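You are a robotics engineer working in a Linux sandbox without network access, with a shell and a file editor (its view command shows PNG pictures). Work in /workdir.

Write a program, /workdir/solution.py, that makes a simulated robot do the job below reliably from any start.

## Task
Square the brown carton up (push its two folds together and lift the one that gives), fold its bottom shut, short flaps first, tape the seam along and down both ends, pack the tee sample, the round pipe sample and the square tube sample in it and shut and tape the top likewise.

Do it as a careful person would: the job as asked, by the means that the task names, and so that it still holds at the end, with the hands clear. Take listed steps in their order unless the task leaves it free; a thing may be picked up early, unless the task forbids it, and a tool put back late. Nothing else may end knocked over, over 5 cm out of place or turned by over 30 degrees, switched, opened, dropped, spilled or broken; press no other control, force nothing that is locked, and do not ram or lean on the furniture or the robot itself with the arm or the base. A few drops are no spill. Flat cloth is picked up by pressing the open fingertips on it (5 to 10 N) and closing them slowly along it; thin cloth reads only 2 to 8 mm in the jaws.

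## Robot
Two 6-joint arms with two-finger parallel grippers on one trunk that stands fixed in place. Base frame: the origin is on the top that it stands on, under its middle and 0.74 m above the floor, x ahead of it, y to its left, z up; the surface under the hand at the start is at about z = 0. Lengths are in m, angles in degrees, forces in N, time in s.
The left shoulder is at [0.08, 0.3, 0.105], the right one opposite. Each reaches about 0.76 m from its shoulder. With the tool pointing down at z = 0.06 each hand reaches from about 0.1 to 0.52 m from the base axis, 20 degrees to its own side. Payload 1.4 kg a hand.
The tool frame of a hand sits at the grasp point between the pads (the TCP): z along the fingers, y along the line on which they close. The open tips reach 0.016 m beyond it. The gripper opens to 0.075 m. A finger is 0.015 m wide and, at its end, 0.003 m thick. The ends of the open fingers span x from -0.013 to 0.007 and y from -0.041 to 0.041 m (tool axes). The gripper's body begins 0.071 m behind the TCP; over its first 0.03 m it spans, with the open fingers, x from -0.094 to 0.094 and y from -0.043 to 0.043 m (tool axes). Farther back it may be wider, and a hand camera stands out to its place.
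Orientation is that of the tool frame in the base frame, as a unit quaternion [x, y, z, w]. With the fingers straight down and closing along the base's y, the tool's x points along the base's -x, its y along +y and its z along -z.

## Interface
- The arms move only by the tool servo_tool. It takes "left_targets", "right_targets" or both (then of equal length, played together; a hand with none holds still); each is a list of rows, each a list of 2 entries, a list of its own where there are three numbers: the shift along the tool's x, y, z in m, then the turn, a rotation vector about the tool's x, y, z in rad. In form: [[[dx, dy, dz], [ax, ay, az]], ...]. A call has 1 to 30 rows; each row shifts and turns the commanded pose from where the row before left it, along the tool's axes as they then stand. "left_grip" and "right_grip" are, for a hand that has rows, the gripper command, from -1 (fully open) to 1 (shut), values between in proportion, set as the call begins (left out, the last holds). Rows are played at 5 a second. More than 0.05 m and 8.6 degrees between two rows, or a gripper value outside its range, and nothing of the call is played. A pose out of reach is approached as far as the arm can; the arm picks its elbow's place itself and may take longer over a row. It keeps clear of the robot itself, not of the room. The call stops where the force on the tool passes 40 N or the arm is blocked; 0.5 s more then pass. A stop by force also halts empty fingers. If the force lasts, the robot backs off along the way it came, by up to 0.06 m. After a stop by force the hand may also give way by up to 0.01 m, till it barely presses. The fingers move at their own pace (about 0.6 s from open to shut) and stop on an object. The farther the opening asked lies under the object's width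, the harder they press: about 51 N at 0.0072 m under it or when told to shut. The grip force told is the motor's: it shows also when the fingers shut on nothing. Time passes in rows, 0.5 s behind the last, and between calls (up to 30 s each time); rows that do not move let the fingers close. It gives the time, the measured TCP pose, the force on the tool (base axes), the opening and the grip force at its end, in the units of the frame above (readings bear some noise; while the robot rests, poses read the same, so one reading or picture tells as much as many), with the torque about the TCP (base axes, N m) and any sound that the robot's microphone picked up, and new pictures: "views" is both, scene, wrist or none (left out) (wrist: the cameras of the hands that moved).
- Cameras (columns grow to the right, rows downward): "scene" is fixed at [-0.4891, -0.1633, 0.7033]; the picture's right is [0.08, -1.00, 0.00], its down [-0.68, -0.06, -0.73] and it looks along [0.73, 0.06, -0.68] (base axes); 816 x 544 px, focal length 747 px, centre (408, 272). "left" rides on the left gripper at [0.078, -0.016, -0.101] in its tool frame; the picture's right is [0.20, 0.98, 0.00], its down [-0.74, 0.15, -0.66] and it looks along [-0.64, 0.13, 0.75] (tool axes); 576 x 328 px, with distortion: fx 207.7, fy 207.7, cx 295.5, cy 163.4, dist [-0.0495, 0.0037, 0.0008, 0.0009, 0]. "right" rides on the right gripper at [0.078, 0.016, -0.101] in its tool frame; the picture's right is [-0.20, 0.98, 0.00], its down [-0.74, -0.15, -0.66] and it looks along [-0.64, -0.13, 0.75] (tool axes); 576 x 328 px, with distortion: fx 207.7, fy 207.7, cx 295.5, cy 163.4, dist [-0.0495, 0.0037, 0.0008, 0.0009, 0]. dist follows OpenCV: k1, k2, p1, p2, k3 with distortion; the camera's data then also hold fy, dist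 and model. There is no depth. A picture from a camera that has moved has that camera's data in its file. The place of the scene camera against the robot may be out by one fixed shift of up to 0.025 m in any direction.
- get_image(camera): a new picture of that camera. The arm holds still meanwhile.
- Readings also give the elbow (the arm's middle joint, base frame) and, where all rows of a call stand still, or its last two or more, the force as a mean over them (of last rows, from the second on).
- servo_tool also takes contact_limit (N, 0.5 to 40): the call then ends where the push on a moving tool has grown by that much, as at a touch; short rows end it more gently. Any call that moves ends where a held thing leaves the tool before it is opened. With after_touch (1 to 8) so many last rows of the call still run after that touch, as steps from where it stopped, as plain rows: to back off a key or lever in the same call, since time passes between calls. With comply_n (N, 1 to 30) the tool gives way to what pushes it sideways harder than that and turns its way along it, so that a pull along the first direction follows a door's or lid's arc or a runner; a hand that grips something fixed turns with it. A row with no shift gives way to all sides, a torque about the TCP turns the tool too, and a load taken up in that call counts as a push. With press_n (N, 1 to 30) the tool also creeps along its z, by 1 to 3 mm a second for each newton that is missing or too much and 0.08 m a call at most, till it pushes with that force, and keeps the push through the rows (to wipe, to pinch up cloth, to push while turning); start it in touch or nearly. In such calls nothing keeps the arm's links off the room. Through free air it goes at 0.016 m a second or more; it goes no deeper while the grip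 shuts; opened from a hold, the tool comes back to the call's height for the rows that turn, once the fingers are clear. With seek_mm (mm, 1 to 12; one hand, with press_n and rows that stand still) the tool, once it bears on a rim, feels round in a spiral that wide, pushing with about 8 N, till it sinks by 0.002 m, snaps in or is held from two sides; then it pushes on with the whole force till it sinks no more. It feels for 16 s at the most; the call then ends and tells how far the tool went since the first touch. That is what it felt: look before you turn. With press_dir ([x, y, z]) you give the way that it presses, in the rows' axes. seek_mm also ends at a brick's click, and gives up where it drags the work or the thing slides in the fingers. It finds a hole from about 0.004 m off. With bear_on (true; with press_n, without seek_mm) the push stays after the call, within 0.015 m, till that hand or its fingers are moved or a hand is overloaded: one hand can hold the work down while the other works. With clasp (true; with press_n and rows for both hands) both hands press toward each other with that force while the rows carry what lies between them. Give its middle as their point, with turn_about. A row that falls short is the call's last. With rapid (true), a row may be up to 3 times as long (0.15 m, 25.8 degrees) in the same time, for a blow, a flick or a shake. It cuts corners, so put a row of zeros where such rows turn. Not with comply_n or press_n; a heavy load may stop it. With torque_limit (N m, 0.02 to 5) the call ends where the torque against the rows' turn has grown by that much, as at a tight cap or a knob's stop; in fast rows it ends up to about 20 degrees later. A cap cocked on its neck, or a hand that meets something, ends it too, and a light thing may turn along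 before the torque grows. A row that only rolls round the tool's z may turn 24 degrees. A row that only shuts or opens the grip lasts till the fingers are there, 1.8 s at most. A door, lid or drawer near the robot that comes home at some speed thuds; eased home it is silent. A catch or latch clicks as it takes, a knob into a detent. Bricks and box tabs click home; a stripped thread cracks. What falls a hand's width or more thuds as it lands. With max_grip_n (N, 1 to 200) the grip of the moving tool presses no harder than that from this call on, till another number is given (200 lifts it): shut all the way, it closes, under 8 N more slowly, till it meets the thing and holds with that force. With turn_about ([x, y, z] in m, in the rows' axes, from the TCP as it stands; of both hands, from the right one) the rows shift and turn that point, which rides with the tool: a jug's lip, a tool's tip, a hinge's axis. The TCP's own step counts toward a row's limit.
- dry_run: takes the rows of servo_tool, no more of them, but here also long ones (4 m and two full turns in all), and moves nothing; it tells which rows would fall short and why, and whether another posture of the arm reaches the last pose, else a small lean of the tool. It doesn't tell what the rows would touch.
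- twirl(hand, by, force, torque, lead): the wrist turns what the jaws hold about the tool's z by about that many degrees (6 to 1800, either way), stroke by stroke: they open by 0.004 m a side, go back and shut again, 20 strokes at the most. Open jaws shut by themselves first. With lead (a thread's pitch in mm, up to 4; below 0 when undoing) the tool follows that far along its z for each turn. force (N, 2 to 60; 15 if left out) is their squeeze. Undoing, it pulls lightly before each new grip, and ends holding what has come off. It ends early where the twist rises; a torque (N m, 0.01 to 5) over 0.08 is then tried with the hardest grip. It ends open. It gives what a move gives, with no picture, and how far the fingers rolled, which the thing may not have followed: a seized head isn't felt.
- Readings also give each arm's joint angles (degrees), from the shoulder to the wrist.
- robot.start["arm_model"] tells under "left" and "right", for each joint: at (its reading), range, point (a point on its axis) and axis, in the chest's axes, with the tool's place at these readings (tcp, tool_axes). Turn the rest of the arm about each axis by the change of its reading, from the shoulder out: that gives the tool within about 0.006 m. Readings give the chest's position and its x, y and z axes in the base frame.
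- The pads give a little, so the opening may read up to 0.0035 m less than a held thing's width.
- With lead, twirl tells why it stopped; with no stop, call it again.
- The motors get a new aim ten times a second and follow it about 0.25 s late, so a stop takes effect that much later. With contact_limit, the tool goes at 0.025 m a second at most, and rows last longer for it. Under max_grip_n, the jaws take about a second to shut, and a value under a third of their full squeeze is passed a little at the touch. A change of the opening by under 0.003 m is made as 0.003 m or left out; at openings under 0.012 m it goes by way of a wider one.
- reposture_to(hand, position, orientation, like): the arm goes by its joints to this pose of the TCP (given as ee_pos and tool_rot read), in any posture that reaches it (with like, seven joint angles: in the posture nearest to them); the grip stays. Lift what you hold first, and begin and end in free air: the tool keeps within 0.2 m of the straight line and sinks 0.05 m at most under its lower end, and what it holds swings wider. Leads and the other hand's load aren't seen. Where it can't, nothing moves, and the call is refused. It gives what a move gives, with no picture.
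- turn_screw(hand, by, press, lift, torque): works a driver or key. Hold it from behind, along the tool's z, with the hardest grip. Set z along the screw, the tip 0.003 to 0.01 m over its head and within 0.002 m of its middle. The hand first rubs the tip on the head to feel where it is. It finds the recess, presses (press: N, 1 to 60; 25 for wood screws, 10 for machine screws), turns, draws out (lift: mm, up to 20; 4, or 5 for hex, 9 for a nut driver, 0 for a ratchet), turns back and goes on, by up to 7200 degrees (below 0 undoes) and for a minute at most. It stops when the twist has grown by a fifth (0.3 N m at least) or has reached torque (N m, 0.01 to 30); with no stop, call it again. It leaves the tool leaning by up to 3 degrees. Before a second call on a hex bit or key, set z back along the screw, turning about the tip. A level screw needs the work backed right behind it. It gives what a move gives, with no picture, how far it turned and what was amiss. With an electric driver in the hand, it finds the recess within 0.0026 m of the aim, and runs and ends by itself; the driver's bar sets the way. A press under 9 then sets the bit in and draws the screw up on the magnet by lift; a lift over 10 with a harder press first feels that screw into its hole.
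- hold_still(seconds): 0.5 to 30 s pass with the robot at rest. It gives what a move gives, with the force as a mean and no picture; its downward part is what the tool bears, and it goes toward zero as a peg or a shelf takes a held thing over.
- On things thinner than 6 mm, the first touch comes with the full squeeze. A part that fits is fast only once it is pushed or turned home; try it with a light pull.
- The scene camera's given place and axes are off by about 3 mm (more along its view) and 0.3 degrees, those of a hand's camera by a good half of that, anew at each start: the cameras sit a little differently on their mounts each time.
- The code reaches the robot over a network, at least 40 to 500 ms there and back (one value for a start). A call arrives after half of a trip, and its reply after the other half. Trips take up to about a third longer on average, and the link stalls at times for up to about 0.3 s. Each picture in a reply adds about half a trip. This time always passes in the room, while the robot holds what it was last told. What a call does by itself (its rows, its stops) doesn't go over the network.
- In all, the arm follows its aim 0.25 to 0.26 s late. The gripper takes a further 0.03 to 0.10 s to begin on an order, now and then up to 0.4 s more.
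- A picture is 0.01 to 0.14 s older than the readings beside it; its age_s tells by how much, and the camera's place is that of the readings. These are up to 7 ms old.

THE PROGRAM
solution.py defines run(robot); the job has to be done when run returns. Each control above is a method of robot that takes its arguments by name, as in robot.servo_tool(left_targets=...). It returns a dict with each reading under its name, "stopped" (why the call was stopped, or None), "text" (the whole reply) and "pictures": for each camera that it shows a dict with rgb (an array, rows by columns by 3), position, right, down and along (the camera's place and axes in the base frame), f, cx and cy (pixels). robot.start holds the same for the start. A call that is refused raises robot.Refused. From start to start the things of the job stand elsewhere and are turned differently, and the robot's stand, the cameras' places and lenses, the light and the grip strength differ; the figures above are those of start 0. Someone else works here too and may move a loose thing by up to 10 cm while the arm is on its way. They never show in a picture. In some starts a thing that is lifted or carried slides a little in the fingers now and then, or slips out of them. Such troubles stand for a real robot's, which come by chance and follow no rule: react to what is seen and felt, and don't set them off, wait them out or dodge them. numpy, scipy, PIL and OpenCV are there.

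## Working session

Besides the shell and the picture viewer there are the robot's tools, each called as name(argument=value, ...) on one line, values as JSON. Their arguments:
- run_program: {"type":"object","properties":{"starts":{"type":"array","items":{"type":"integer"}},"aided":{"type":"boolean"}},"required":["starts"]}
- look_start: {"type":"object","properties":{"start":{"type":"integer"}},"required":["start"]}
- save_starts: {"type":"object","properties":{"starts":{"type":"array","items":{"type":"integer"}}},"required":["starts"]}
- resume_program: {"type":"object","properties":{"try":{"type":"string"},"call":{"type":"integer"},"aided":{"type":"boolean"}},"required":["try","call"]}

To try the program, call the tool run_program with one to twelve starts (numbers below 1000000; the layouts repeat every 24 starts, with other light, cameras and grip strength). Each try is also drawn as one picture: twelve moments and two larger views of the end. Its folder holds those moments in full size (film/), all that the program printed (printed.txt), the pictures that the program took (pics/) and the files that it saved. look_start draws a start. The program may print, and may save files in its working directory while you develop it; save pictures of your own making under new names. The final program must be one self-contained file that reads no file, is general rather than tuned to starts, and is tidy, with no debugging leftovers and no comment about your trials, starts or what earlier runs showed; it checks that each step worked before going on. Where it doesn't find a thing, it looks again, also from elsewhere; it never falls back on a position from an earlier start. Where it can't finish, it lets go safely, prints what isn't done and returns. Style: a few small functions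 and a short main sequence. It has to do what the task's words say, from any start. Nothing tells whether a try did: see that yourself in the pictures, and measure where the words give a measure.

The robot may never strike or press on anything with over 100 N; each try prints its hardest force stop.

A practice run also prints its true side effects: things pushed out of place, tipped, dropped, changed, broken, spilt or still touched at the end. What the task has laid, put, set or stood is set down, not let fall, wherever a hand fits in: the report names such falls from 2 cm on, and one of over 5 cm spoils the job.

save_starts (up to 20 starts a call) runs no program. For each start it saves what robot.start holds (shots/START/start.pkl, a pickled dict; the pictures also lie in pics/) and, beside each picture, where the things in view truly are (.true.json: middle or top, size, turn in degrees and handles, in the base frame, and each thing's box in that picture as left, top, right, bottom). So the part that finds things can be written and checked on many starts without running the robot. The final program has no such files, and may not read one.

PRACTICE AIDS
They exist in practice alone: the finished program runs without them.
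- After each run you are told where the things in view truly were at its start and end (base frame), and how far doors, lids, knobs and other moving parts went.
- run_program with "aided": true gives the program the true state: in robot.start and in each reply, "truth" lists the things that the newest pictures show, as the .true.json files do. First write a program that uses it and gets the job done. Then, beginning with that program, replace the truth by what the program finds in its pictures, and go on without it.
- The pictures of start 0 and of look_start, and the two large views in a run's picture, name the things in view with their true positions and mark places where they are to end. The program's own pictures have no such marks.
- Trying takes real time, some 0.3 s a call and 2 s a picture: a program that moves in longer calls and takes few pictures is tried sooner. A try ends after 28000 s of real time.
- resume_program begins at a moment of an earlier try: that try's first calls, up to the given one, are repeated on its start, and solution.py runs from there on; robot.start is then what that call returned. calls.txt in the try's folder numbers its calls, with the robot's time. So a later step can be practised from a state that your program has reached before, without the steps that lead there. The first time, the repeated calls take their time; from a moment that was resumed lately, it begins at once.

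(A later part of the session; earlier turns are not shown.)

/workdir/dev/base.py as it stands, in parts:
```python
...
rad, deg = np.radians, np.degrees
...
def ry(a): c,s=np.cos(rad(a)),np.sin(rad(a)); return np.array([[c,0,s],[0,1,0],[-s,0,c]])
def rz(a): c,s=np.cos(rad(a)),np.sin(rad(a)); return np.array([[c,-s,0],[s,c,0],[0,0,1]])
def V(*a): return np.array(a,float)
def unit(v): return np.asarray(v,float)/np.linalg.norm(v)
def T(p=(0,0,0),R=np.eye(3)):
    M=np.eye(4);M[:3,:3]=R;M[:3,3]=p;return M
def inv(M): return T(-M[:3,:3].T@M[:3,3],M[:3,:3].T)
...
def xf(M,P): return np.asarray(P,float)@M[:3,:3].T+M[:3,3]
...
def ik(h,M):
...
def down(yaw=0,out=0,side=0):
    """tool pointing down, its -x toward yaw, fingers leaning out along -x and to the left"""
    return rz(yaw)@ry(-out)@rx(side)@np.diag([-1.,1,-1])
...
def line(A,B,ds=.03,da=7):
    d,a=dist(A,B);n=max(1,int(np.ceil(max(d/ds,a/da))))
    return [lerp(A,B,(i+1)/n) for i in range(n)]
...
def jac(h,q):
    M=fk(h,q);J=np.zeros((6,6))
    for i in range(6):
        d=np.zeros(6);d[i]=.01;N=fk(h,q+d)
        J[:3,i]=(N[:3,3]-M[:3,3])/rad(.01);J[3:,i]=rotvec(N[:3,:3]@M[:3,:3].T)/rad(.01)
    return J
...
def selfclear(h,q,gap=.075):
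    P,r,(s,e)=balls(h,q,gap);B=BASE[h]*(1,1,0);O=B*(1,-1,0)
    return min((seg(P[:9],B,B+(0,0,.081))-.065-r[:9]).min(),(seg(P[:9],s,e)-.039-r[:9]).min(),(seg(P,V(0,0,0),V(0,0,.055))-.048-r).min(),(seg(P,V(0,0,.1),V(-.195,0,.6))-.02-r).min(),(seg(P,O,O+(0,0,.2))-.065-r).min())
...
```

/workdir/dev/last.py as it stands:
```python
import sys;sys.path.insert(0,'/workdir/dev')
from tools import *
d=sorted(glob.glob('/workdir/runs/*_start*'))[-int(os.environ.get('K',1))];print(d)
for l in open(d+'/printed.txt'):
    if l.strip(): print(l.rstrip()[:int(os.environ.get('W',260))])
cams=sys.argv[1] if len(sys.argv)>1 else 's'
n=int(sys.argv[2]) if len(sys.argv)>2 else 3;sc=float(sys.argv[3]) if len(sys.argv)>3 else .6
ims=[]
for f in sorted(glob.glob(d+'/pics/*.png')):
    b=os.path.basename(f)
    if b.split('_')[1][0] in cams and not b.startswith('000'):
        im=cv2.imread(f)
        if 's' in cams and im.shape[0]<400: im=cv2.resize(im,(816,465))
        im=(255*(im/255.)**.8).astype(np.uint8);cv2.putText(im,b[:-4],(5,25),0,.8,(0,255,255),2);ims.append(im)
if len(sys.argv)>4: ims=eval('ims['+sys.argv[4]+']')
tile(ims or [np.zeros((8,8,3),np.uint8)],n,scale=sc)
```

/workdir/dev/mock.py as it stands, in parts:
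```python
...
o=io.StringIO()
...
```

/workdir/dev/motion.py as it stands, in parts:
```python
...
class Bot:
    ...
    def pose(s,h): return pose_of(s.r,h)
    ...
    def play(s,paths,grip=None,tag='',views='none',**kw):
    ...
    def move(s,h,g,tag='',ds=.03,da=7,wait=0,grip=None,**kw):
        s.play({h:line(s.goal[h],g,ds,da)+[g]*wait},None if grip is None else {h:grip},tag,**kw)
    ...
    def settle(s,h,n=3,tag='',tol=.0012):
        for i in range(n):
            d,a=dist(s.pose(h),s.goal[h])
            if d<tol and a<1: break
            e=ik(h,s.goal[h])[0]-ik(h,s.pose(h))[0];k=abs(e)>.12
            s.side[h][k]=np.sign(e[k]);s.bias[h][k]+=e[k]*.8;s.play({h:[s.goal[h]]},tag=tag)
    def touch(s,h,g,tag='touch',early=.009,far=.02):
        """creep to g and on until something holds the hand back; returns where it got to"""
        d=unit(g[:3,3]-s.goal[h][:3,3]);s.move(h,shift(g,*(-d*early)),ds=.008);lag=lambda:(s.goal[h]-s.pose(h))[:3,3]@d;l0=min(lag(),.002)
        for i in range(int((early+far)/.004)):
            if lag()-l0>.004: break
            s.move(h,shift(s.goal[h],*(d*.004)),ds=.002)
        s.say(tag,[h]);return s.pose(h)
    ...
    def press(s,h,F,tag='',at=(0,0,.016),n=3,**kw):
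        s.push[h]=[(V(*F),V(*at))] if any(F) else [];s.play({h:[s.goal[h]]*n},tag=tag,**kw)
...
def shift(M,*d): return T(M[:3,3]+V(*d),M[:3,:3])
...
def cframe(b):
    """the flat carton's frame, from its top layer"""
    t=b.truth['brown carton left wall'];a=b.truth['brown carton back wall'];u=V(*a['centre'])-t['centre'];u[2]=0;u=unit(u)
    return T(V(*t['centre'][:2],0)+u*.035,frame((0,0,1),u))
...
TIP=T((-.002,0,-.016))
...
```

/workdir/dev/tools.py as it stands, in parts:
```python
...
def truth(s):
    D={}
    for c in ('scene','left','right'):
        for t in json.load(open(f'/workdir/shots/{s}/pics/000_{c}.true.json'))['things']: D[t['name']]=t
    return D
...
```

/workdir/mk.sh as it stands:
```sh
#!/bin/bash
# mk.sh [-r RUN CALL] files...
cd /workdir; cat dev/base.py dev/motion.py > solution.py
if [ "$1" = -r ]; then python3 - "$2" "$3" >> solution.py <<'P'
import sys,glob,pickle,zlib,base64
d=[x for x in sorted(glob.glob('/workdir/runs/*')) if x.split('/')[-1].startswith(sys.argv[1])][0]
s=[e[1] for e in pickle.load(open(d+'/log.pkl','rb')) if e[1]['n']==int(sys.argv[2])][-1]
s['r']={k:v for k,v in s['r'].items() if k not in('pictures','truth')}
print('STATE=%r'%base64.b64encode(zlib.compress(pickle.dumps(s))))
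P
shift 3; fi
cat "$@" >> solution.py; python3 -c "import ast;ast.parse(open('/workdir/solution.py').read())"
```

run_program(starts=[12], aided=true)

```text
start 12: the program ran to its end; ended at 77 s after 55 calls; force stops 0; side effects: lab carton is still touched; picture: runs/021_start12/film.png
truly, at the start (base frame, m): tee sample middle [0.763, -0.298, 0.018], turned 95.0 degrees; brown carton inside top [0.145, -0.155, 0.079], turned -72.0 degrees; round pipe sample middle [0.749, -0.124, 0.019], turned 77.0 degrees; square tube sample middle [0.68, -0.454, 0.015], turned -110.0 degrees; brown carton back top flap middle [0.318, -0.257, 0.011], turned to 0.0 degrees (shut 90.0, open 0.0); brown carton back wall middle [0.233, -0.284, 0.011], turned to 178.0 degrees (shut 90.0, open 0.0); red tape gun middle [0.471, -0.48, 0.029], turned 50.0 degrees; leaflet middle [0.466, 0.017, 0.133], turned -43.0 degrees; brown carton front top flap middle [0.273, -0.114, 0.002], turned to 0.0 degrees (shut 90.0, open 0.0); brown carton back bottom flap middle [0.149, -0.311, 0.011], turned to 0.0 degrees (shut 90.0, open 0.0); brown carton left top flap middle [0.258, -0.082, 0.008], turned to 0.0 degrees (shut 90.0, open 0.0); brown carton left wall middle [0.177, -0.108, 0.008], turned to 2.0 degrees (shut 90.0, open 0.0); brown carton front bottom flap middle [0.103, -0.168, 0.002], turned to 0.0 degrees (shut 90.0, open 0.0); brown carton left bottom flap middle [0.096, -0.133, 0.008], turned to 0.0 degrees (shut 90.0, open 0.0)
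truly, at the end (base frame, m): tee sample middle [0.763, -0.298, 0.018], turned 95.0 degrees; brown carton inside top [0.156, -0.115, 0.079], turned -60.0 degrees; round pipe sample middle [0.749, -0.124, 0.019], turned 77.0 degrees; square tube sample middle [0.68, -0.454, 0.015], turned -110.0 degrees; brown carton left wall middle [0.178, -0.062, 0.008], turned to 2.0 degrees (shut 90.0, open 0.0); brown carton left top flap middle [0.252, -0.02, 0.008], turned to 0.0 degrees (shut 90.0, open 0.0); brown carton left bottom flap middle [0.104, -0.104, 0.008], turned to 0.0 degrees (shut 90.0, open 0.0); brown carton front top flap middle [0.272, -0.049, 0.002], turned to 0.1 degrees (shut 90.0, open 0.0); brown carton back wall middle [0.27, -0.223, 0.011], turned to 178.0 degrees (shut 90.0, open 0.0); brown carton front bottom flap middle [0.118, -0.137, 0.002], turned to 0.0 degrees (shut 90.0, open 0.0); brown carton back top flap middle [0.347, -0.179, 0.011], turned to 0.0 degrees (shut 90.0, open 0.0); brown carton back bottom flap middle [0.192, -0.267, 0.011], turned to 0.0 degrees (shut 90.0, open 0.0); leaflet middle [0.464, 0.011, 0.133], turned -42.0 degrees; red tape gun middle [0.471, -0.48, 0.029], turned 50.0 degrees
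truly, parts that move: brown carton back top flap turns from 90 (shut) to 0 (open) degrees: 0 at the start, 0 to 0 on the way, 0 at the end; brown carton back wall turns from 90 (shut) to 0 (open) degrees: 178 at the start, 178 to 178 on the way, 178 at the end; brown carton front top flap turns from 90 (shut) to 0 (open) degrees: 0 at the start, 0 to 0.1 on the way, 0.1 at the end; brown carton back bottom flap turns from 90 (shut) to 0 (open) degrees: 0 at the start, 0 to 0 on the way, 0 at the end; brown carton left top flap turns from 90 (shut) to 0 (open) degrees: 0 at the start, 0 to 0 on the way, 0 at the end; brown carton left wall turns from 90 (shut) to 0 (open) degrees: 2 at the start, 2 to 2 on the way, 2 at the end; brown carton front bottom flap turns from 90 (shut) to 0 (open) degrees: 0 at the start, 0 to 0 on the way, 0 at the end; brown carton left bottom flap turns from 90 (shut) to 0 (open) degrees: 0 at the start, 0 to 0 on the way, 0 at the end
```

```bash
cd /workdir; python3 dev/last.py sr 3 .6
```

```text
/workdir/runs/021_start12
#7 touch t14 |l p(190,-76,30) e(1,-2,7) a(-1,-1,0) F(2,0,6) g0 W2.0 B0/?/0/0 T0/?/0/0
#13 touch t20 |r p(250,-228,28) e(1,1,6) a(0,-1,1) F(1,-2,10) g0 W2.0 B0/?/0/0 T0/?/0/0
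#15 drag t23 |l p(194,-48,30) e(0,-8,0) a(-1,0,-1) F(1,-6,4) g0 |r p(273,-187,28) e(-11,-11,0) a(-2,2,0) F(-6,-5,2) g0 W2.0 B0/?/0/0 T0/?/0/0
#16 drag t24 |l p(194,-36,30) e(2,-8,0) a(-2,0,-1) F(2,-7,5) g0 |r p(291,-163,28) e(-8,-10,0) a(-2,2,0) F(-6,-4,0) g0 W2.0 B0/?/0/0 T0/?/0/0
#17 up t25 |l p(197,-40,70) e(3,-4,0) a(-1,0,0) F(-1,-1,-3) g0 |r p(295,-164,64) e(5,-1,-4) a(0,-1,0) F(-1,0,-3) g0 W2.0 B0/?/0/0 T0/?/0/0
#23 touch t33 |l p(147,14,21) e(1,-1,5) a(0,0,0) F(-1,1,6) g0 W2.0 B0/?/0/0 T0/?/0/0
#24 anchor t35 |l p(143,17,16) e(-4,3,-4) a(1,1,-1) F(-2,-1,16) g0 W2.0 B0/?/0/0 T0/?/0/0
#30 touch t41 |r p(343,-359,12) e(0,-2,7) a(0,-1,0) F(3,-2,7) g0 W2.0 B0/?/0/0 T0/?/0/0
z0 -0.0017271614857428327
#41 touch t52 |r p(329,-322,19) e(8,-5,0) a(-1,-2,0) F(7,-6,1) g0 W2.0 B0/?/0/0 T0/?/0/0
#42 in t53 |r p(333,-325,20) e(4,-2,1) a(0,-1,0) F(1,0,-3) g0 W2.0 B0/?/0/0 T0/?/0/0
#44 th2 t56 |r p(306,-301,40) e(-23,21,20) a(5,6,-2) F(-8,0,0) g0 W2.0 B0/?/0/0 T0/?/0/0
#45 th8 t57 |r p(290,-276,65) e(-39,45,29) a(10,12,-4) F(4,-2,-2) g0 W2.0 B0/?/0/0 T0/?/0/0
#46 th14 t58 |r p(280,-261,86) e(-47,58,35) a(12,15,-6) F(7,-3,0) g0 W2.0 B0/?/0/0 T0/?/0/0
#47 th20 t59 |r p(279,-259,97) e(-46,56,31) a(13,14,-5) F(3,-2,0) g0 W2.0 B0/?/0/0 T0/?/0/0
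#48 th28 t60 |r p(281,-265,103) e(-40,42,18) a(10,12,-4) F(0,-2,-3) g0 W2.0 B0/?/0/0 T0/?/0/0
#49 th38 t62 |r p(284,-264,118) e(-31,30,11) a(7,8,-2) F(0,-2,-3) g0 W2.0 B0/?/0/0 T0/?/0/0
#50 th50 t64 |r p(283,-256,135) e(-20,19,5) a(5,5,-1) F(0,-2,-3) g0 W2.0 B0/?/0/0 T0/?/0/0
#51 th62 t65 |r p(280,-240,150) e(-12,12,3) a(3,3,-1) F(1,-1,-4) g0 W2.0 B0/?/0/0 T0/?/0/0
#52 th76 t67 |r p(270,-213,161) e(-5,9,1) a(3,1,-1) F(0,-2,-4) g0 W2.0 B0/?/0/0 T0/?/0/0
#53 th90 t69 |r p(254,-180,166) e(-4,10,1) a(3,0,0) F(-1,-4,-5) g0 W2.0 B0/?/0/0 T0/?/0/0
#54 rel t72 |r p(287,-242,167) e(1,1,3) a(0,-1,0) F(0,2,-1) g0 W2.0 B0/?/0/0 T0/?/0/0
#55 wait t77 |r p(288,-242,167) e(1,1,3) a(0,-1,0) F(1,2,0) g0 W2.0 B0/?/0/0 T0/?/0/0
END call 55
```

View /workdir/runs/021_start12/film.png

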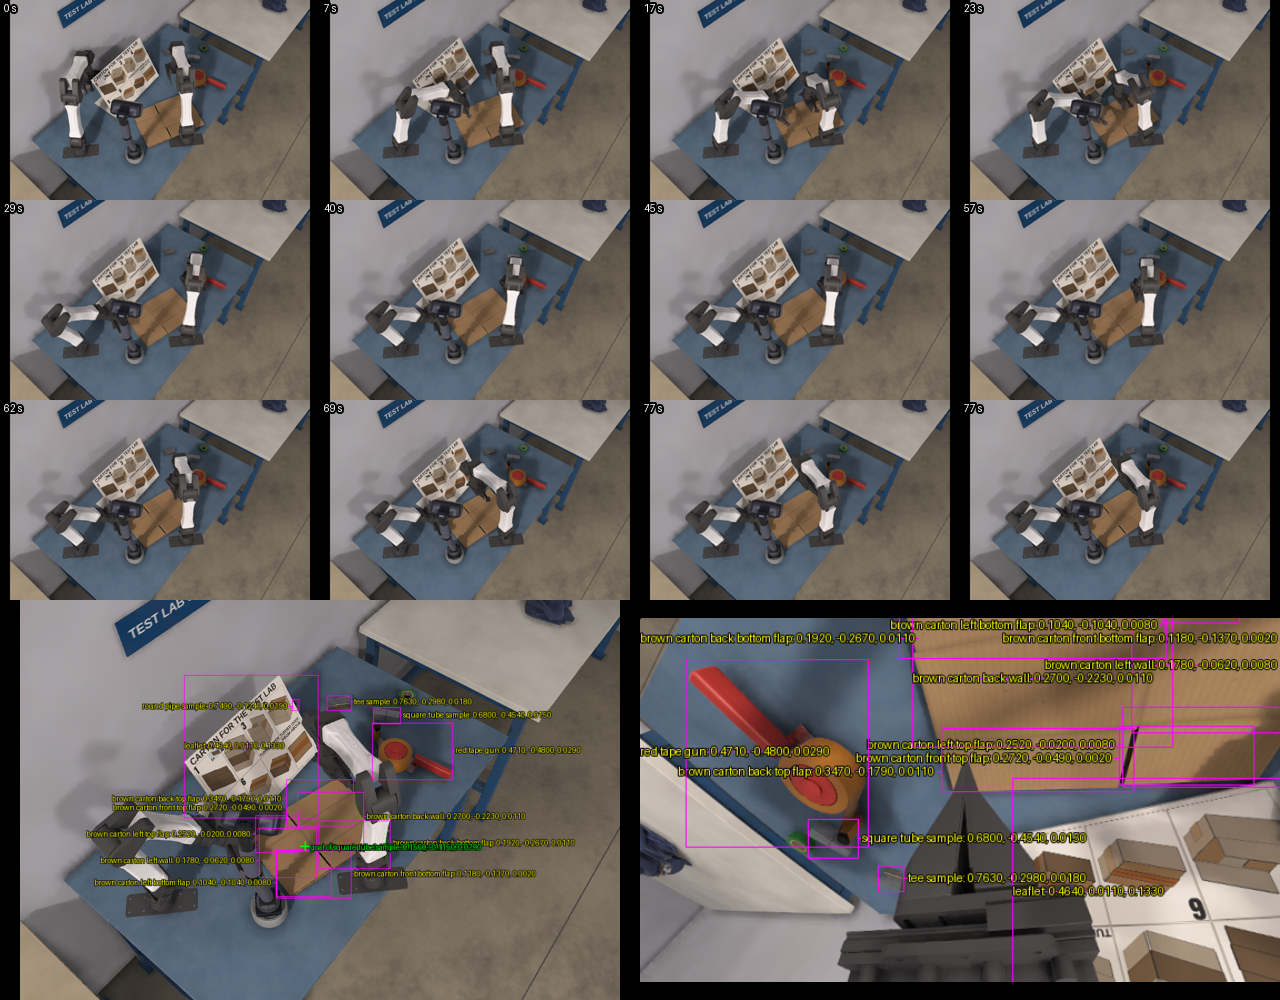

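```bash
cd /workdir; cat dev/p8.py; cat runs/020_start15/printed.txt | head -60; cat runs/019_start15/printed.txt | head -40; ls runs/021_start12 runs/021_start12/film
```

```text
def job(b):
    C=cframe(b);u=C[:3,0]
    gl=lambda x,z:C@T((x,0,z),rz(-18)@ry(-42)@down(90))@TIP
    gr=lambda x,z:C@T((x,0,z),rz(0)@ry(28)@down(90))@TIP
    b.bias[L]*=0;b.move(L,gl(-.125,.03));b.goal[L]=b.touch(L,gl(-.125,.009));b.press(L,(0,0,-10),'anchor')
    z0=b.touch(R,gr(.28,.003))[2,3]-gr(0,0)[2,3];print('z0',z0)
    b.move(R,gr(.28,z0+.012));b.move(R,gr(.275,z0+.006));b.settle(R,tag='h')
    M=b.touch(R,gr(.25,z0+.006),far=.04);b.move(R,shift(M,0,0,.002),'in',views='both')
    for f in(5,10,15,20,25):
        b.press(R,-u*f,f'F{f}',n=4,views='wrist' if f in(15,25) else 'none')
        if b.truth['brown carton back wall']['now']<176: break
    for i in range(3): b.move(R,shift(b.goal[R],0,0,.01),'lift',ds=.004,views='both' if i==2 else 'none')
#44 touch t64 |l p(114,39,20) e(0,-2,2) a(0,-1,0) F(0,3,6) g0 W2.0 B0/?/0/0 T0/?/0/0
#45 anchor t66 |l p(112,41,17) e(-3,2,-3) a(1,0,0) F(2,-1,11) g0 W2.0 B0/?/0/0 T0/?/0/0
#51 touch t73 |r p(317,-333,15) e(1,-3,9) a(0,-1,0) F(1,-2,9) g0 W2.0 B0/?/0/0 T0/?/0/0
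z0 0.0006728385142571684
#54 h t76 |r p(313,-325,18) e(-1,0,-3) a(0,0,0) F(1,0,-5) g0 W2.0 B0/?/0/0 T0/?/0/0
#55 h t77 |r p(314,-326,21) e(0,0,0) a(0,0,0) F(0,1,-5) g0 W2.0 B0/?/0/0 T0/?/0/0
#62 touch t86 |r p(301,-297,20) e(6,-6,-1) a(-1,-2,0) F(8,-5,0) g0 W2.0 B0/?/0/0 T0/?/0/0
#63 in t87 |r p(302,-300,21) e(2,-3,0) a(0,-1,0) F(0,1,-4) g0 W2.0 B0/-0/0/0 T0/?/0/0
#64 F5 t89 |r p(301,-297,23) e(0,0,2) a(0,0,0) F(2,-1,-3) g0 W2.0 B0/-0/0/0 T0/?/0/0
#65 F10 t90 |r p(298,-294,25) e(-3,3,4) a(1,1,0) F(6,-6,-3) g0 W2.2 B0/-0/0/0 T0/?/0/0
#66 F15 t92 |r p(291,-289,30) e(-10,8,9) a(3,3,0) F(7,-9,-2) g0 W4.0 B0/-0/0/0 T0/?/0/0
#67 F20 t93 |r p(285,-282,35) e(-16,15,14) a(5,4,-1) F(9,-13,-1) g0 W6.5 B0/-0/0/0 T0/?/0/0
#68 lift t95 |r p(279,-281,44) e(-22,16,13) a(5,6,-1) F(7,-12,-4) g0 W10.1 B0/-0/0/0 T0/?/0/0
#69 lift t96 |r p(277,-280,52) e(-24,17,11) a(5,6,-1) F(5,-12,-5) g0 W10.2 B0/-2/0/3 T0/?/0/0
#70 lift t97 |r p(281,-278,63) e(-20,19,11) a(6,5,-1) F(6,-11,-4) g0 W7.0 B0/-3/0/4 T0/?/0/0
END call 70

                                                                                                                                                                                                                                                                                                                                                                                                                                                                                                                                                                                                                                                                                                                                                                                                                                                                                                                                                                                                                                                                                                                                                                                                                                                                                                                                                                                                                                           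                                                                                                                                                                                                                                                                                                                                                                                                                                                                                                                                                                                                                                                                                                                                                                                                                                                                                                                                                                                                                                                                                                                                                         
#25 touch t42 |l p(154,-37,31) e(0,-6,10) a(-2,-1,0) F(0,2,10) g0 W2.0 B0/?/0/0 T0/?/0/0
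#28 touch t45 |r p(232,-184,29) e(0,-1,4) a(0,0,0) F(1,3,7) g0 W2.0 B0/?/0/0 T0/?/0/0
#29 touch t46 |r p(232,-183,28) e(-1,-1,10) a(0,0,0) F(1,1,13) g0 W2.0 B0/?/0/0 T0/?/0/0
#31 drag t49 |l p(173,-9,30) e(-1,-5,-1) a(-1,0,0) F(0,-7,3) g0 |r p(225,-170,29) e(-1,-9,1) a(-2,0,1) F(2,-4,8) g0 W2.0 B0/?/0/0 T0/?/0/0
#32 drag t50 |l p(182,6,29) e(-2,-4,-2) a(-1,0,0) F(2,-9,3) g0 |r p(224,-162,29) e(-2,-11,1) a(-2,0,1) F(-4,-8,5) g0 W2.0 B0/?/0/0 T0/?/0/0
#33 up t52 |l p(183,3,80) e(1,-4,1) a(-1,0,0) F(1,2,-3) g0 |r p(229,-161,76) e(5,1,-4) a(0,-1,0) F(0,0,-4) g0 W2.0 B0/?/0/0 T0/?/0/0
   >> ['stopped in row 6 (left hand): the force on the tool passed its limit at 40 N (the readings are from after the stop); the commanded pose is now the measured one']
ABORT stop touch
END call 40

                                                                                                                                                                                                                                                                                                                                                                                                                                                                                                                                                                                                                                                                                                                                                                                                                                                                                                                                                                                                                                                                                                                                                                                                                                                                                                                                                                                                                                                                                                                                                                                                                                                                             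                                                                                                                                                                                                                                                                                                                                                                                                                                                                                                                                                                                                                                                                                                                                                                                                                                                                                                                       
runs/021_start12:
calls.txt
film
film.png
log.pkl
pics
printed.txt
solution.py

runs/021_start12/film:
00_0s.png
01_7s.png
02_17s.png
03_23s.png
04_29s.png
05_40s.png
06_45s.png
07_57s.png
08_62s.png
09_69s.png
10_77s.png
11_77s.png
```

View /workdir/start0/pics/000_scene.png

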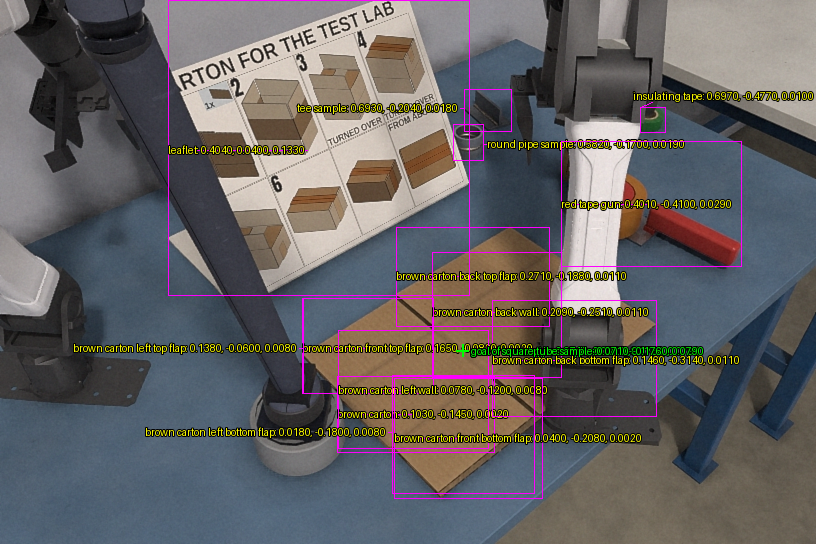

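```bash
cd /workdir; cat > dev/t.py <<'E'
exec(open('dev/base.py').read());exec(open('dev/motion.py').read())
C=T((.205,-.105,0),rz(-60));u=C[:3,0]
def fold(th): return V(.11+.15*np.cos(rad(th)),0,.004+.15*np.sin(rad(th)))
for nm,Rm in [(f'thin{t}',ry(t)@down(90)) for t in(28,15,5,-5)]+[(f'camin{t}',ry(t)@down(0)) for t in(0,-10)]+[(f'camout{t}',ry(t)@down(180)) for t in(30,)]+[(f'y45 {t}',ry(t)@down(45)) for t in(0,10)]:
  for th in(2,45,90):
    M=C@T(fold(th),Rm)@TIP;q,m=ik(R,M);J=jac(R,q);p=M[:3,:3]@V(0,0,.016)
    Jp=J[:3]+np.cross(J[3:].T,p).T;K=Jp@np.diag(1/STIFF)@Jp.T
    print(nm,th,round(m,1),q.round(0),(C[:3,:3].T@K@-u*1000).round(1),round(selfclear(R,q,0),3))
E
python3 dev/t.py
```

```text
thin28 2 13.1 [-13.  31.  94.  75. -20. -46.] [-5.5 -1.2  1.7] 0.128
thin28 45 -3.4 [ -7.  20.  87.  91. -22. -41.] [-4.9 -1.   1.9] 0.085
thin28 90 -3.3 [ 10.   6.  93.  91. -26. -23.] [-4.  -0.8  1.7] 0.054
thin15 2 23.6 [ -8.  22. 103.  64. -12. -39.] [-5.8 -1.7  0.7] 0.124
thin15 45 4.6 [ -2.  12.  93.  83. -13. -33.] [-5.1 -1.3  1. ] 0.087
thin15 90 0.4 [ 17.   2.  93.  88. -15. -13.] [-4.2 -0.7  0.9] 0.058
thin5 2 30.9 [ -4.  16. 110.  57.  -4. -34.] [-5.7 -1.8 -0.1] 0.117
thin5 45 9.8 [  3.   7.  97.  78.  -4. -27.] [-5.  -1.3  0.2] 0.086
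thin5 90 1.9 [24.  1. 94. 86. -5. -6.] [-4.2 -0.4  0.3] 0.061
thin-5 2 37.3 [  1.  11. 116.  51.   4. -29.] [-5.2 -1.6 -0.8] 0.108
thin-5 45 14.2 [  9.   3. 101.  74.   5. -21.] [-4.6 -1.  -0.5] 0.083
thin-5 90 2.5 [30.  0. 94. 86.  5.  0.] [-4.1  0.1 -0.3] 0.063
camin0 2 34.6 [-13.  12. 115.  53.  -0.  47.] [-6.3 -2.   0.1] 0.163
camin0 45 12.3 [ -7.   1. 103.  76.  -0.  53.] [-5.4 -1.6  0.5] 0.16
camin0 90 1.7 [ 15.  -8. 102.  86.  -0.  75.] [-4.2 -0.9  0.7] 0.136
camin-10 2 40.8 [ -8.   5. 121.  47.   8.  51.] [-6.  -2.  -0.7] 0.162
camin-10 45 16.3 [ -1.  -4. 107.  72.   9.  59.] [-5.2 -1.5 -0.3] 0.163
camin-10 90 1.5 [ 23. -10. 102.  86.  10.  83.] [-4.2 -0.4  0.2] 0.135
camout30 2 -20.0 [ -14.   19.  108.   76.  -21. -138.] [-5.8 -1.8  0.8] 0.141
camout30 45 -13.5 [  -7.    7.   98.   94.  -23. -132.] [-5.  -1.4  1. ] 0.117
camout30 90 -6.6 [  14.   -5.  100.   95.  -29. -109.] [-4.1 -0.9  0.9] 0.118
y45 0 2 33.8 [ -7.  15. 111.  54.  -0.   8.] [-5.9 -1.8  0.1] 0.107
y45 0 45 12.1 [-1.  5. 99. 76. -0. 14.] [-5.1 -1.4  0.4] 0.092
y45 0 90 2.3 [20. -2. 96. 86. -0. 35.] [-4.2 -0.5  0.5] 0.111
y45 10 2 27.0 [-12.  21. 104.  61.  -7.   3.] [-5.9 -1.6  0.9] 0.105
y45 10 45 7.4 [-6. 11. 94. 81. -8.  9.] [-5.2 -1.3  1.1] 0.084
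y45 10 90 1.4 [ 13.   0.  96.  87. -10.  28.] [-4.1 -0.8  1.1] 0.101
```

```bash
cd /workdir; cat > dev/p10.py <<'E'
def fold(th): return V(.11+.15*np.cos(rad(th)),0,.007+.15*np.sin(rad(th)))
def job(b):
    C=cframe(b);u=C[:3,0]
    gr=lambda x,z,t=6:C@T((x,0,z),ry(t)@down(90))@TIP
    z0=b.touch(R,gr(.28,.002))[2,3]-gr(0,0)[2,3];print('z0',z0)
    b.move(R,gr(.275,z0+.005));b.settle(R)
    b.move(R,gr(.248,z0+.004),'in',ds=.005)
    for f in(4,8,12,16):
        b.push[L]=[(u*f*.7+V(0,0,-14),V(0,0,.016))];b.push[R]=[(-u*f,V(0,0,.016))];b.play({h:[b.goal[h]]*3 for h in(L,R)},tag=f'F{f}')
    M=b.goal[R];A=V(-.11,0,.004)
    for th,f in((6,18),(10,18),(15,18),(20,16),(28,14),(38,11),(50,8),(62,6),(76,5),(90,4)):
        d=C[:3,:3]@(fold(th)-fold(2));b.push[R]=[(-f*(C[:3,:3]@unit(fold(th)-A)),V(0,0,.016))]
        b.push[L]=[(u*f*.7+V(0,0,-14),V(0,0,.016))]
        b.play({R:line(b.goal[R],T(M[:3,3]+d,C[:3,:3]@ry(6-th*.12)@down(90)),.008),L:[b.goal[L]]},tag=f'th{th}',views='both' if th in(38,90) else 'none')
    b.push[R]=[];g=b.goal[R];b.move(R,shift(g,*(u*.06)),'rel',ds=.01,wait=5,views='scene');b.move(R,b.goal[R],'wait',wait=25)
E
./mk.sh -r 021 24 dev/p10.py; python3 dev/mock.py 12 | tail -5; cat dev/mock.py
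```

```text
z0 7.302689037473609e-06
END call 50
# kinematic stand-in: catches crashes, reach and self-collision before a real run
import sys,io,contextlib,os;sys.path.insert(0,'/workdir/dev');os.chdir('/tmp')
G={'__name__':'sol','MOCK':1};exec(open('/workdir/solution.py').read(),G);globals().update({k:v for k,v in G.items() if k!='__name__'})
import base64,zlib,json
class Mock:
    class Refused(Exception): pass
    def __init__(s,k):
        s.start=pickle.load(open(f'/workdir/shots/{k%24}/start.pkl','rb'));s.pics=s.start['pictures'];D={}
        for c in ('scene','left','right'):
            for t in json.load(open(f'/workdir/shots/{k%24}/pics/000_{c}.true.json'))['things']: D[t['name']]=t
        s.start['truth']=list(D.values());s.cmd={h:pose_of(s.start,h) for h in BASE}
        if 'STATE' in G:
            st=pickle.loads(zlib.decompress(base64.b64decode(G['STATE'])));s.cmd=st['cmd'];s.start=dict(st['r'],truth=list(st['truth'].values()),pictures=s.pics)
        s.r=dict(s.start,text='',stopped=None)
    def servo_tool(s,views=None,**a):
        s.r=r=dict(s.r)
        for h in BASE:
            for d,w in a.get(h+'_targets',[]): s.cmd[h]=s.cmd[h]@T(d,rot(w))
            M=s.cmd[h];r[h+'_ee_pos']=[*M[:2,3],max(M[2,3],-.016*M[2,2])];r[h+'_tool_rot']=Rot.from_matrix(M[:3,:3]).as_quat()
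            if h+'_grip' in a: r[h+'_finger_gap']=.0375*(1-a[h+'_grip'])
        r['time']+=.5+.2*max(len(a.get(h+'_targets',[])) for h in BASE);return r
    def get_image(s,camera): return {'pictures':s.pics,'truth':s.start['truth']}
o=io.StringIO()
with contextlib.redirect_stdout(o): G['run'](Mock(int(sys.argv[1])))
for l in o.getvalue().split('\n'):
    if l.strip() and (not l.startswith('#') or len(sys.argv)>2): print(l[:200])
```

resume_program(try="021_start12", call=24, aided=true)

```text
start 12: the program ran to its end; ended at 70 s after 25 calls; force stops 0; side effects: lab carton is still touched; lab carton back is still touched; lab carton left is still touched; picture: runs/022_start12/film.png
truly, at the start (base frame, m): tee sample middle [0.763, -0.298, 0.018], turned 95.0 degrees; brown carton inside top [0.145, -0.155, 0.079], turned -72.0 degrees; round pipe sample middle [0.749, -0.124, 0.019], turned 77.0 degrees; square tube sample middle [0.68, -0.454, 0.015], turned -110.0 degrees; brown carton back top flap middle [0.318, -0.257, 0.011], turned to 0.0 degrees (shut 90.0, open 0.0); brown carton back wall middle [0.233, -0.284, 0.011], turned to 178.0 degrees (shut 90.0, open 0.0); red tape gun middle [0.471, -0.48, 0.029], turned 50.0 degrees; leaflet middle [0.466, 0.017, 0.133], turned -43.0 degrees; brown carton front top flap middle [0.273, -0.114, 0.002], turned to 0.0 degrees (shut 90.0, open 0.0); brown carton back bottom flap middle [0.149, -0.311, 0.011], turned to 0.0 degrees (shut 90.0, open 0.0); brown carton left top flap middle [0.258, -0.082, 0.008], turned to 0.0 degrees (shut 90.0, open 0.0); brown carton left wall middle [0.177, -0.108, 0.008], turned to 2.0 degrees (shut 90.0, open 0.0); brown carton front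 bottom flap middle [0.103, -0.168, 0.002], turned to 0.0 degrees (shut 90.0, open 0.0); brown carton left bottom flap middle [0.096, -0.133, 0.008], turned to 0.0 degrees (shut 90.0, open 0.0)
truly, at the end (base frame, m): brown carton middle [0.189, -0.082, 0.05], turned -61.0 degrees; tee sample middle [0.763, -0.298, 0.018], turned 95.0 degrees; brown carton inside top [0.133, -0.074, 0.119], turned -61.0 degrees; round pipe sample middle [0.749, -0.124, 0.019], turned 77.0 degrees; square tube sample middle [0.68, -0.454, 0.015], turned -110.0 degrees; brown carton left wall middle [0.172, -0.052, 0.041], turned to 2.0 degrees (shut 90.0, open 0.0); brown carton left top flap middle [0.247, -0.011, 0.041], turned to 0.0 degrees (shut 90.0, open 0.0); brown carton back wall middle [0.252, -0.196, 0.125], turned to 178.0 degrees (shut 90.0, open 0.0); brown carton right bottom flap middle [0.194, -0.267, 0.134], turned to -0.0 degrees (shut 90.0, open 0.0); brown carton left bottom flap middle [0.098, -0.093, 0.04], turned to 0.0 degrees (shut 90.0, open 0.0); brown carton front top flap middle [0.267, -0.039, 0.051], turned to 0.1 degrees (shut 90.0, open 0.0); brown carton back top flap middle [0.33, -0.153, 0.125], turned to 0.0 degrees (shut 90.0, open 0.0); brown carton back bottom flap middle [0.174, -0.239, 0.124], turned to 0.0 degrees (shut 90.0, open 0.0); brown carton front bottom flap middle [0.111, -0.125, 0.05], turned to 0.0 degrees (shut 90.0, open 0.0); red tape gun middle [0.471, -0.48, 0.029], turned 50.0 degrees; leaflet middle [0.464, 0.011, 0.133], turned -42.0 degrees
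truly, parts that move: brown carton back top flap turns from 90 (shut) to 0 (open) degrees: 0 at the start, 0 to 0 on the way, 0 at the end; brown carton back wall turns from 90 (shut) to 0 (open) degrees: 178 at the start, 178 to 178 on the way, 178 at the end; brown carton front top flap turns from 90 (shut) to 0 (open) degrees: 0 at the start, 0 to 0.1 on the way, 0.1 at the end; brown carton back bottom flap turns from 90 (shut) to 0 (open) degrees: 0 at the start, 0 to 0 on the way, 0 at the end; brown carton left top flap turns from 90 (shut) to 0 (open) degrees: 0 at the start, 0 to 0 on the way, 0 at the end; brown carton left wall turns from 90 (shut) to 0 (open) degrees: 2 at the start, 2 to 2 on the way, 2 at the end; brown carton front bottom flap turns from 90 (shut) to 0 (open) degrees: 0 at the start, 0 to 0 on the way, 0 at the end; brown carton left bottom flap turns from 90 (shut) to 0 (open) degrees: 0 at the start, 0 to 0 on the way, 0 at the end
```

```bash
cd /workdir; python3 dev/last.py sr 3 .6
```

```text
/workdir/runs/022_start12
#28 touch t39 |r p(340,-352,15) e(0,-1,0) a(0,0,0) F(4,-2,5) g0 W2.0 B0/?/0/0 T0/?/0/0
z0 -0.0011123503258923736
#33 in t44 |r p(328,-324,20) e(4,-1,1) a(0,-1,0) F(7,-2,0) g0 W2.0 B0/?/0/0 T0/?/0/0
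#34 F4 t45 |l p(145,17,17) e(-2,2,-4) a(0,1,-1) F(-3,2,16) g0 |r p(325,-317,20) e(0,6,1) a(1,0,-1) F(7,-4,0) g0 W2.0 B0/?/0/0 T0/?/0/0
#35 F8 t46 |l p(146,16,19) e(-1,1,-2) a(0,0,-1) F(-3,5,15) g0 |r p(323,-316,20) e(-2,7,1) a(1,0,-1) F(9,-7,0) g0 W2.0 B0/?/0/0 T0/?/0/0
#36 F12 t47 |l p(148,16,19) e(1,2,-2) a(0,0,0) F(-5,8,16) g0 |r p(322,-316,20) e(-3,8,1) a(1,0,-1) F(11,-10,0) g0 W2.0 B0/?/0/0 T0/?/0/0
#37 F16 t48 |l p(148,16,19) e(2,1,-2) a(0,0,0) F(-4,10,16) g0 |r p(321,-315,20) e(-4,9,1) a(2,0,-1) F(13,-14,0) g0 W2.0 B0/?/0/0 T0/?/0/0
#38 th6 t50 |r p(320,-314,30) e(-5,9,1) a(2,1,-1) F(7,-15,-4) g0 |l p(149,16,19) e(2,1,-2) a(0,0,0) F(-6,12,15) g0 W2.0 B0/?/0/0 T0/?/0/0
#39 th10 t50 |r p(319,-314,41) e(-5,8,1) a(3,1,-1) F(8,-16,-2) g0 |l p(149,16,19) e(2,1,-2) a(0,0,0) F(-7,12,16) g0 W2.0 B0/?/0/0 T0/?/0/0
#40 th15 t51 |r p(318,-312,53) e(-5,7,1) a(2,1,-1) F(8,-17,-2) g0 |l p(149,16,19) e(2,1,-2) a(0,0,0) F(-6,11,15) g0 W2.0 B0/?/0/0 T0/?/0/0
#41 th20 t52 |r p(318,-311,66) e(-3,5,1) a(2,1,-1) F(6,-17,-1) g0 |l p(148,16,19) e(2,1,-2) a(0,0,0) F(-3,11,15) g0 W2.0 B0/?/0/0 T0/?/0/0
#42 th28 t54 |r p(316,-308,85) e(0,1,1) a(1,0,-1) F(6,-14,-1) g0 |l p(148,16,19) e(1,1,-2) a(0,0,0) F(-6,9,14) g0 W2.0 B0/?/0/0 T0/?/0/0
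#43 th38 t55 |r p(315,-301,108) e(5,-5,2) a(-1,-2,0) F(6,-13,-1) g0 |l p(148,16,19) e(1,1,-2) a(0,0,-1) F(-3,6,15) g0 W2.0 B0/-0/0/0 T0/?/0/0 C(193,-89,28)y-61t14
#44 th50 t56 |r p(313,-291,132) e(14,-15,4) a(-3,-4,0) F(6,-13,0) g0 |l p(146,16,19) e(-1,2,-2) a(0,0,-1) F(-4,6,17) g0 W2.0 B0/-0/0/0 T0/?/0/0 C(193,-86,35)y-60t18
#45 th62 t58 |r p(308,-281,155) e(21,-27,9) a(-6,-6,0) F(7,-14,1) g0 |l p(145,17,18) e(-2,2,-2) a(0,0,-1) F(-2,3,14) g0 W2.0 B0/-0/0/0 T0/?/0/0 C(192,-84,43)y-60t22
#46 th76 t60 |r p(300,-268,178) e(29,-44,19) a(-11,-9,0) F(9,-19,6) g0 |l p(145,17,18) e(-2,2,-2) a(0,0,-1) F(0,3,15) g0 W2.0 B0/-0/0/0 T0/?/0/0 C(190,-81,50)y-61t26
#47 th90 t61 |r p(286,-260,194) e(32,-68,31) a(-17,-11,1) F(11,-23,9) g0 |l p(144,17,17) e(-3,3,-4) a(0,1,-1) F(-2,2,15) g0 W2.0 B0/?/0/0 T0/?/0/0 C(186,-80,56)y-62t29
#48 rel t64 |r p(299,-273,180) e(17,-28,16) a(-8,-7,0) F(-1,-5,2) g0 W2.0 B0/?/0/0 T0/?/0/0 C(189,-82,50)y-61t26
#49 wait t70 |r p(300,-272,180) e(17,-28,16) a(-8,-7,0) F(-1,-5,2) g0 W2.0 B0/?/0/0 T0/?/0/0 C(189,-82,50)y-61t26
END call 49
```

```bash
cd /workdir; cat > dev/p11.py <<'E'
P0=V(0,0,.016)
def W(b): return 180-b.truth['brown carton back wall']['now']
def trial(b,tl,tr,h,fs=(4,8,12,16,20)):
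    C=cframe(b);u=C[:3,0];b.quiet=True
    gl=lambda x,z:C@T((x,0,z),rz(-18)@ry(-tl)@down(90))@TIP
    gr=lambda x,z:C@T((x,0,z),ry(tr)@down(90))@TIP
    b.play({L:line(b.goal[L],gl(-.122,.03)),R:line(b.goal[R],gr(.28,.03))})
    b.goal[L]=b.touch(L,gl(-.122,.006));b.press(L,(0,0,-14))
    z0=b.touch(R,gr(.28,.002))[2,3]-gr(0,0)[2,3]
    b.move(R,gr(.275,z0+h));b.settle(R)
    b.move(R,gr(.248,z0+h),ds=.005);o=[]
    loc=lambda k:xf(inv(C)@b.pose(k),P0)*1000
    for f in fs:
        b.push[L]=[(u*f*.7+V(0,0,-14),P0)];b.push[R]=[(-u*f,P0)];b.play({k:[b.goal[k]]*3 for k in(L,R)})
        p=loc(R);o.append(f'F{f} x{p[0]:.0f} z{p[2]-z0*1000:.1f} W{W(b):.1f}')
    for i in range(2):
        b.move(R,shift(b.goal[R],0,0,.008),ds=.004,wait=1);p=loc(R);o.append(f'up x{p[0]:.0f} z{p[2]-z0*1000:.1f} W{W(b):.1f}')
    print(b.n,tl,tr,h,f'z0 {z0*1000:.1f} L',loc(L).round(1),'|'.join(o))
    b.move(R,shift(b.goal[R],0,0,-.016),ds=.004)
    b.push={L:[(V(0,0,-8),P0)],R:[]};b.play({k:[b.goal[k]]*3 for k in(L,R)});b.move(R,shift(b.goal[R],*(u*.03)))
    b.push[L]=[];b.move(L,shift(b.goal[L],*(-u*.01+V(0,0,.02))));print('  after',W(b))
def job(b):
    b.push[L]=[];b.move(L,shift(b.goal[L],0,0,.02))
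    for a in((38,28,.006),(38,28,.003),(38,28,.009),(46,6,.004),(30,6,.004),(46,28,.006),(30,28,.006)):
        trial(b,*a)
        u=cframe(b)[:3,0]
E
./mk.sh -r 021 24 dev/p11.py; python3 dev/mock.py 12 | cut -c1-100| tail -15
```

```text
48 38 28 0.006 z0 -0.1 L [-101.5   31.1    0. ] F4 x229 z10.6 W2.0|F8 x209 z19.6 W2.0|F12 x190 z30.2
  after 2.0
74 38 28 0.003 z0 0.2 L [-103.2   32.6    0. ] F4 x223 z11.1 W2.0|F8 x204 z20.6 W2.0|F12 x185 z31.6 
  after 2.0
101 38 28 0.009 z0 -0.0 L [-101.5   31.1    0. ] F4 x229 z13.6 W2.0|F8 x209 z22.7 W2.0|F12 x190 z33.
  after 2.0
128 46 6 0.004 z0 0.0 L [-116.7   33.8    0. ] F4 x225 z3.2 W2.0|F8 x203 z6.0 W2.0|F12 x182 z10.8 W2
  after 2.0
155 30 6 0.004 z0 0.0 L [-85.1  28.4   2.9] F4 x229 z3.0 W2.0|F8 x207 z5.5 W2.0|F12 x186 z9.9 W2.0|F
  after 2.0
181 46 28 0.006 z0 0.0 L [-116.3   33.7    0. ] F4 x226 z13.4 W2.0|F8 x206 z22.8 W2.0|F12 x187 z33.6
  after 2.0
208 30 28 0.006 z0 0.0 L [-85.1  28.4   2.9] F4 x227 z11.3 W2.0|F8 x207 z20.5 W2.0|F12 x188 z31.2 W2
  after 2.0
END call 212
```

```bash
cd /workdir; sed -i 's/-.122/-.119/g; s/gr(.248/gr(.251/' dev/p11.py; ./mk.sh -r 021 24 dev/p11.py
```

```text
(no output)
```

resume_program(try="021_start12", call=24, aided=true)

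```text
start 12: the program ran to its end; ended at 215 s after 163 calls; force stops 0; side effects: none; picture: runs/023_start12/film.png
truly, at the start (base frame, m): tee sample middle [0.763, -0.298, 0.018], turned 95.0 degrees; brown carton inside top [0.145, -0.155, 0.079], turned -72.0 degrees; round pipe sample middle [0.749, -0.124, 0.019], turned 77.0 degrees; square tube sample middle [0.68, -0.454, 0.015], turned -110.0 degrees; brown carton back top flap middle [0.318, -0.257, 0.011], turned to 0.0 degrees (shut 90.0, open 0.0); brown carton back wall middle [0.233, -0.284, 0.011], turned to 178.0 degrees (shut 90.0, open 0.0); red tape gun middle [0.471, -0.48, 0.029], turned 50.0 degrees; leaflet middle [0.466, 0.017, 0.133], turned -43.0 degrees; brown carton front top flap middle [0.273, -0.114, 0.002], turned to 0.0 degrees (shut 90.0, open 0.0); brown carton back bottom flap middle [0.149, -0.311, 0.011], turned to 0.0 degrees (shut 90.0, open 0.0); brown carton left top flap middle [0.258, -0.082, 0.008], turned to 0.0 degrees (shut 90.0, open 0.0); brown carton left wall middle [0.177, -0.108, 0.008], turned to 2.0 degrees (shut 90.0, open 0.0); brown carton front bottom flap middle [0.103, -0.168, 0.002], turned to 0.0 degrees (shut 90.0, open 0.0); brown carton left bottom flap middle [0.096, -0.133, 0.008], turned to 0.0 degrees (shut 90.0, open 0.0)
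truly, at the end (base frame, m): brown carton middle [0.23, -0.124, 0.002], turned -71.0 degrees; tee sample middle [0.763, -0.298, 0.018], turned 95.0 degrees; brown carton inside top [0.188, -0.139, 0.079], turned -71.0 degrees; square tube sample middle [0.68, -0.454, 0.015], turned -110.0 degrees; brown carton right wall middle [0.291, -0.299, 0.004], turned to 2.0 degrees (shut 90.0, open 0.0); brown carton left wall middle [0.218, -0.091, 0.008], turned to 2.0 degrees (shut 90.0, open 0.0); brown carton back wall middle [0.279, -0.266, 0.011], turned to 178.0 degrees (shut 90.0, open 0.0); brown carton right bottom flap middle [0.211, -0.327, 0.004], turned to -0.0 degrees (shut 90.0, open 0.0); brown carton back top flap middle [0.363, -0.236, 0.011], turned to 0.0 degrees (shut 90.0, open 0.0); brown carton left bottom flap middle [0.138, -0.119, 0.008], turned to 0.0 degrees (shut 90.0, open 0.0); brown carton left top flap middle [0.298, -0.063, 0.008], turned to 0.0 degrees (shut 90.0, open 0.0); brown carton back bottom flap middle [0.196, -0.295, 0.011], turned to 0.0 degrees (shut 90.0, open 0.0); red tape gun middle [0.471, -0.48, 0.029], turned 50.0 degrees; brown carton front bottom flap middle [0.146, -0.154, 0.002], turned to 0.0 degrees (shut 90.0, open 0.0); brown carton front top flap middle [0.314, -0.095, 0.002], turned to 0.1 degrees (shut 90.0, open 0.0); leaflet middle [0.471, 0.012, 0.133], turned -43.0 degrees
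truly, parts that move: brown carton back top flap turns from 90 (shut) to 0 (open) degrees: 0 at the start, 0 to 0 on the way, 0 at the end; brown carton back wall turns from 90 (shut) to 0 (open) degrees: 178 at the start, 178 to 178 on the way, 178 at the end; brown carton front top flap turns from 90 (shut) to 0 (open) degrees: 0 at the start, 0 to 0.1 on the way, 0.1 at the end; brown carton back bottom flap turns from 90 (shut) to 0 (open) degrees: 0 at the start, 0 to 0 on the way, 0 at the end; brown carton left top flap turns from 90 (shut) to 0 (open) degrees: 0 at the start, 0 to 0 on the way, 0 at the end; brown carton left wall turns from 90 (shut) to 0 (open) degrees: 2 at the start, 2 to 2 on the way, 2 at the end; brown carton front bottom flap turns from 90 (shut) to 0 (open) degrees: 0 at the start, 0 to 0 on the way, 0 at the end; brown carton left bottom flap turns from 90 (shut) to 0 (open) degrees: 0 at the start, 0 to 0 on the way, 0 at the end
```

```bash
cd /workdir; python3 dev/last.py sr 3 .6
```

```text
/workdir/runs/023_start12
49 38 28 0.006 z0 -1.6 L [-117.4    5.9    6.6] F4 x248 z6.4 W2.0|F8 x247 z6.6 W2.0|F12 x245 z7.0 W2.0|F16 x244 z7.3 W2.0|F20 x243 z7.0 W2.0|up x244 z14.9 W2.0|up x244 z21.6 W2.0
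  after 2.0
70 38 28 0.003 z0 13.8 L [-102.7   18.4    8.4] F4 x234 z7.1 W2.0|F8 x215 z17.2 W2.0|F12 x196 z26.9 W2.0|F16 x179 z39.3 W2.0|F20 x165 z47.2 W2.0|up x169 z49.2 W2.0|up x172 z51.4 W2.0
  after 2.0
93 38 28 0.009 z0 18.9 L [-105.7   17.8    7.6] F4 x235 z12.6 W2.0|F8 x216 z22.0 W2.0|F12 x197 z32.1 W2.0|F16 x182 z41.6 W2.0|F20 x171 z45.1 W2.0|up x175 z47.7 W2.0|up x178 z51.8 W2.0
  after 2.0
114 46 6 0.004 z0 17.2 L [-114.8    6.5    7.5] F4 x232 z4.2 W2.0|F8 x212 z6.0 W2.0|F12 x191 z11.9 W2.0|F16 x171 z18.3 W2.0|F20 x152 z26.2 W2.0|up x149 z36.8 W2.0|up x150 z44.4 W2.0
  after 2.0
138 30 6 0.004 z0 13.3 L [-83.8  27.3  10.5] F4 x235 z3.8 W2.0|F8 x214 z6.5 W2.0|F12 x194 z10.8 W2.0|F16 x174 z16.8 W2.0|F20 x155 z24.4 W2.0|up x152 z35.5 W2.0|up x152 z43.5 W2.0
  after 2.0
161 46 28 0.006 z0 17.1 L [-117.9    3.6    5.8] F4 x235 z9.5 W2.0|F8 x215 z19.1 W2.0|F12 x195 z29.0 W2.0|F16 x179 z41.6 W2.0|F20 x168 z46.0 W2.0|up x170 z49.2 W2.0|up x174 z51.3 W2.0
  after 2.0
183 30 28 0.006 z0 17.2 L [-84.9  27.2   8.7] F4 x234 z12.4 W2.0|F8 x215 z21.0 W2.0|F12 x196 z31.5 W2.0|F16 x179 z42.0 W2.0|F20 x170 z46.1 W2.0|up x173 z48.4 W2.0|up x176 z53.2 W2.0
  after 2.0
END call 187
```

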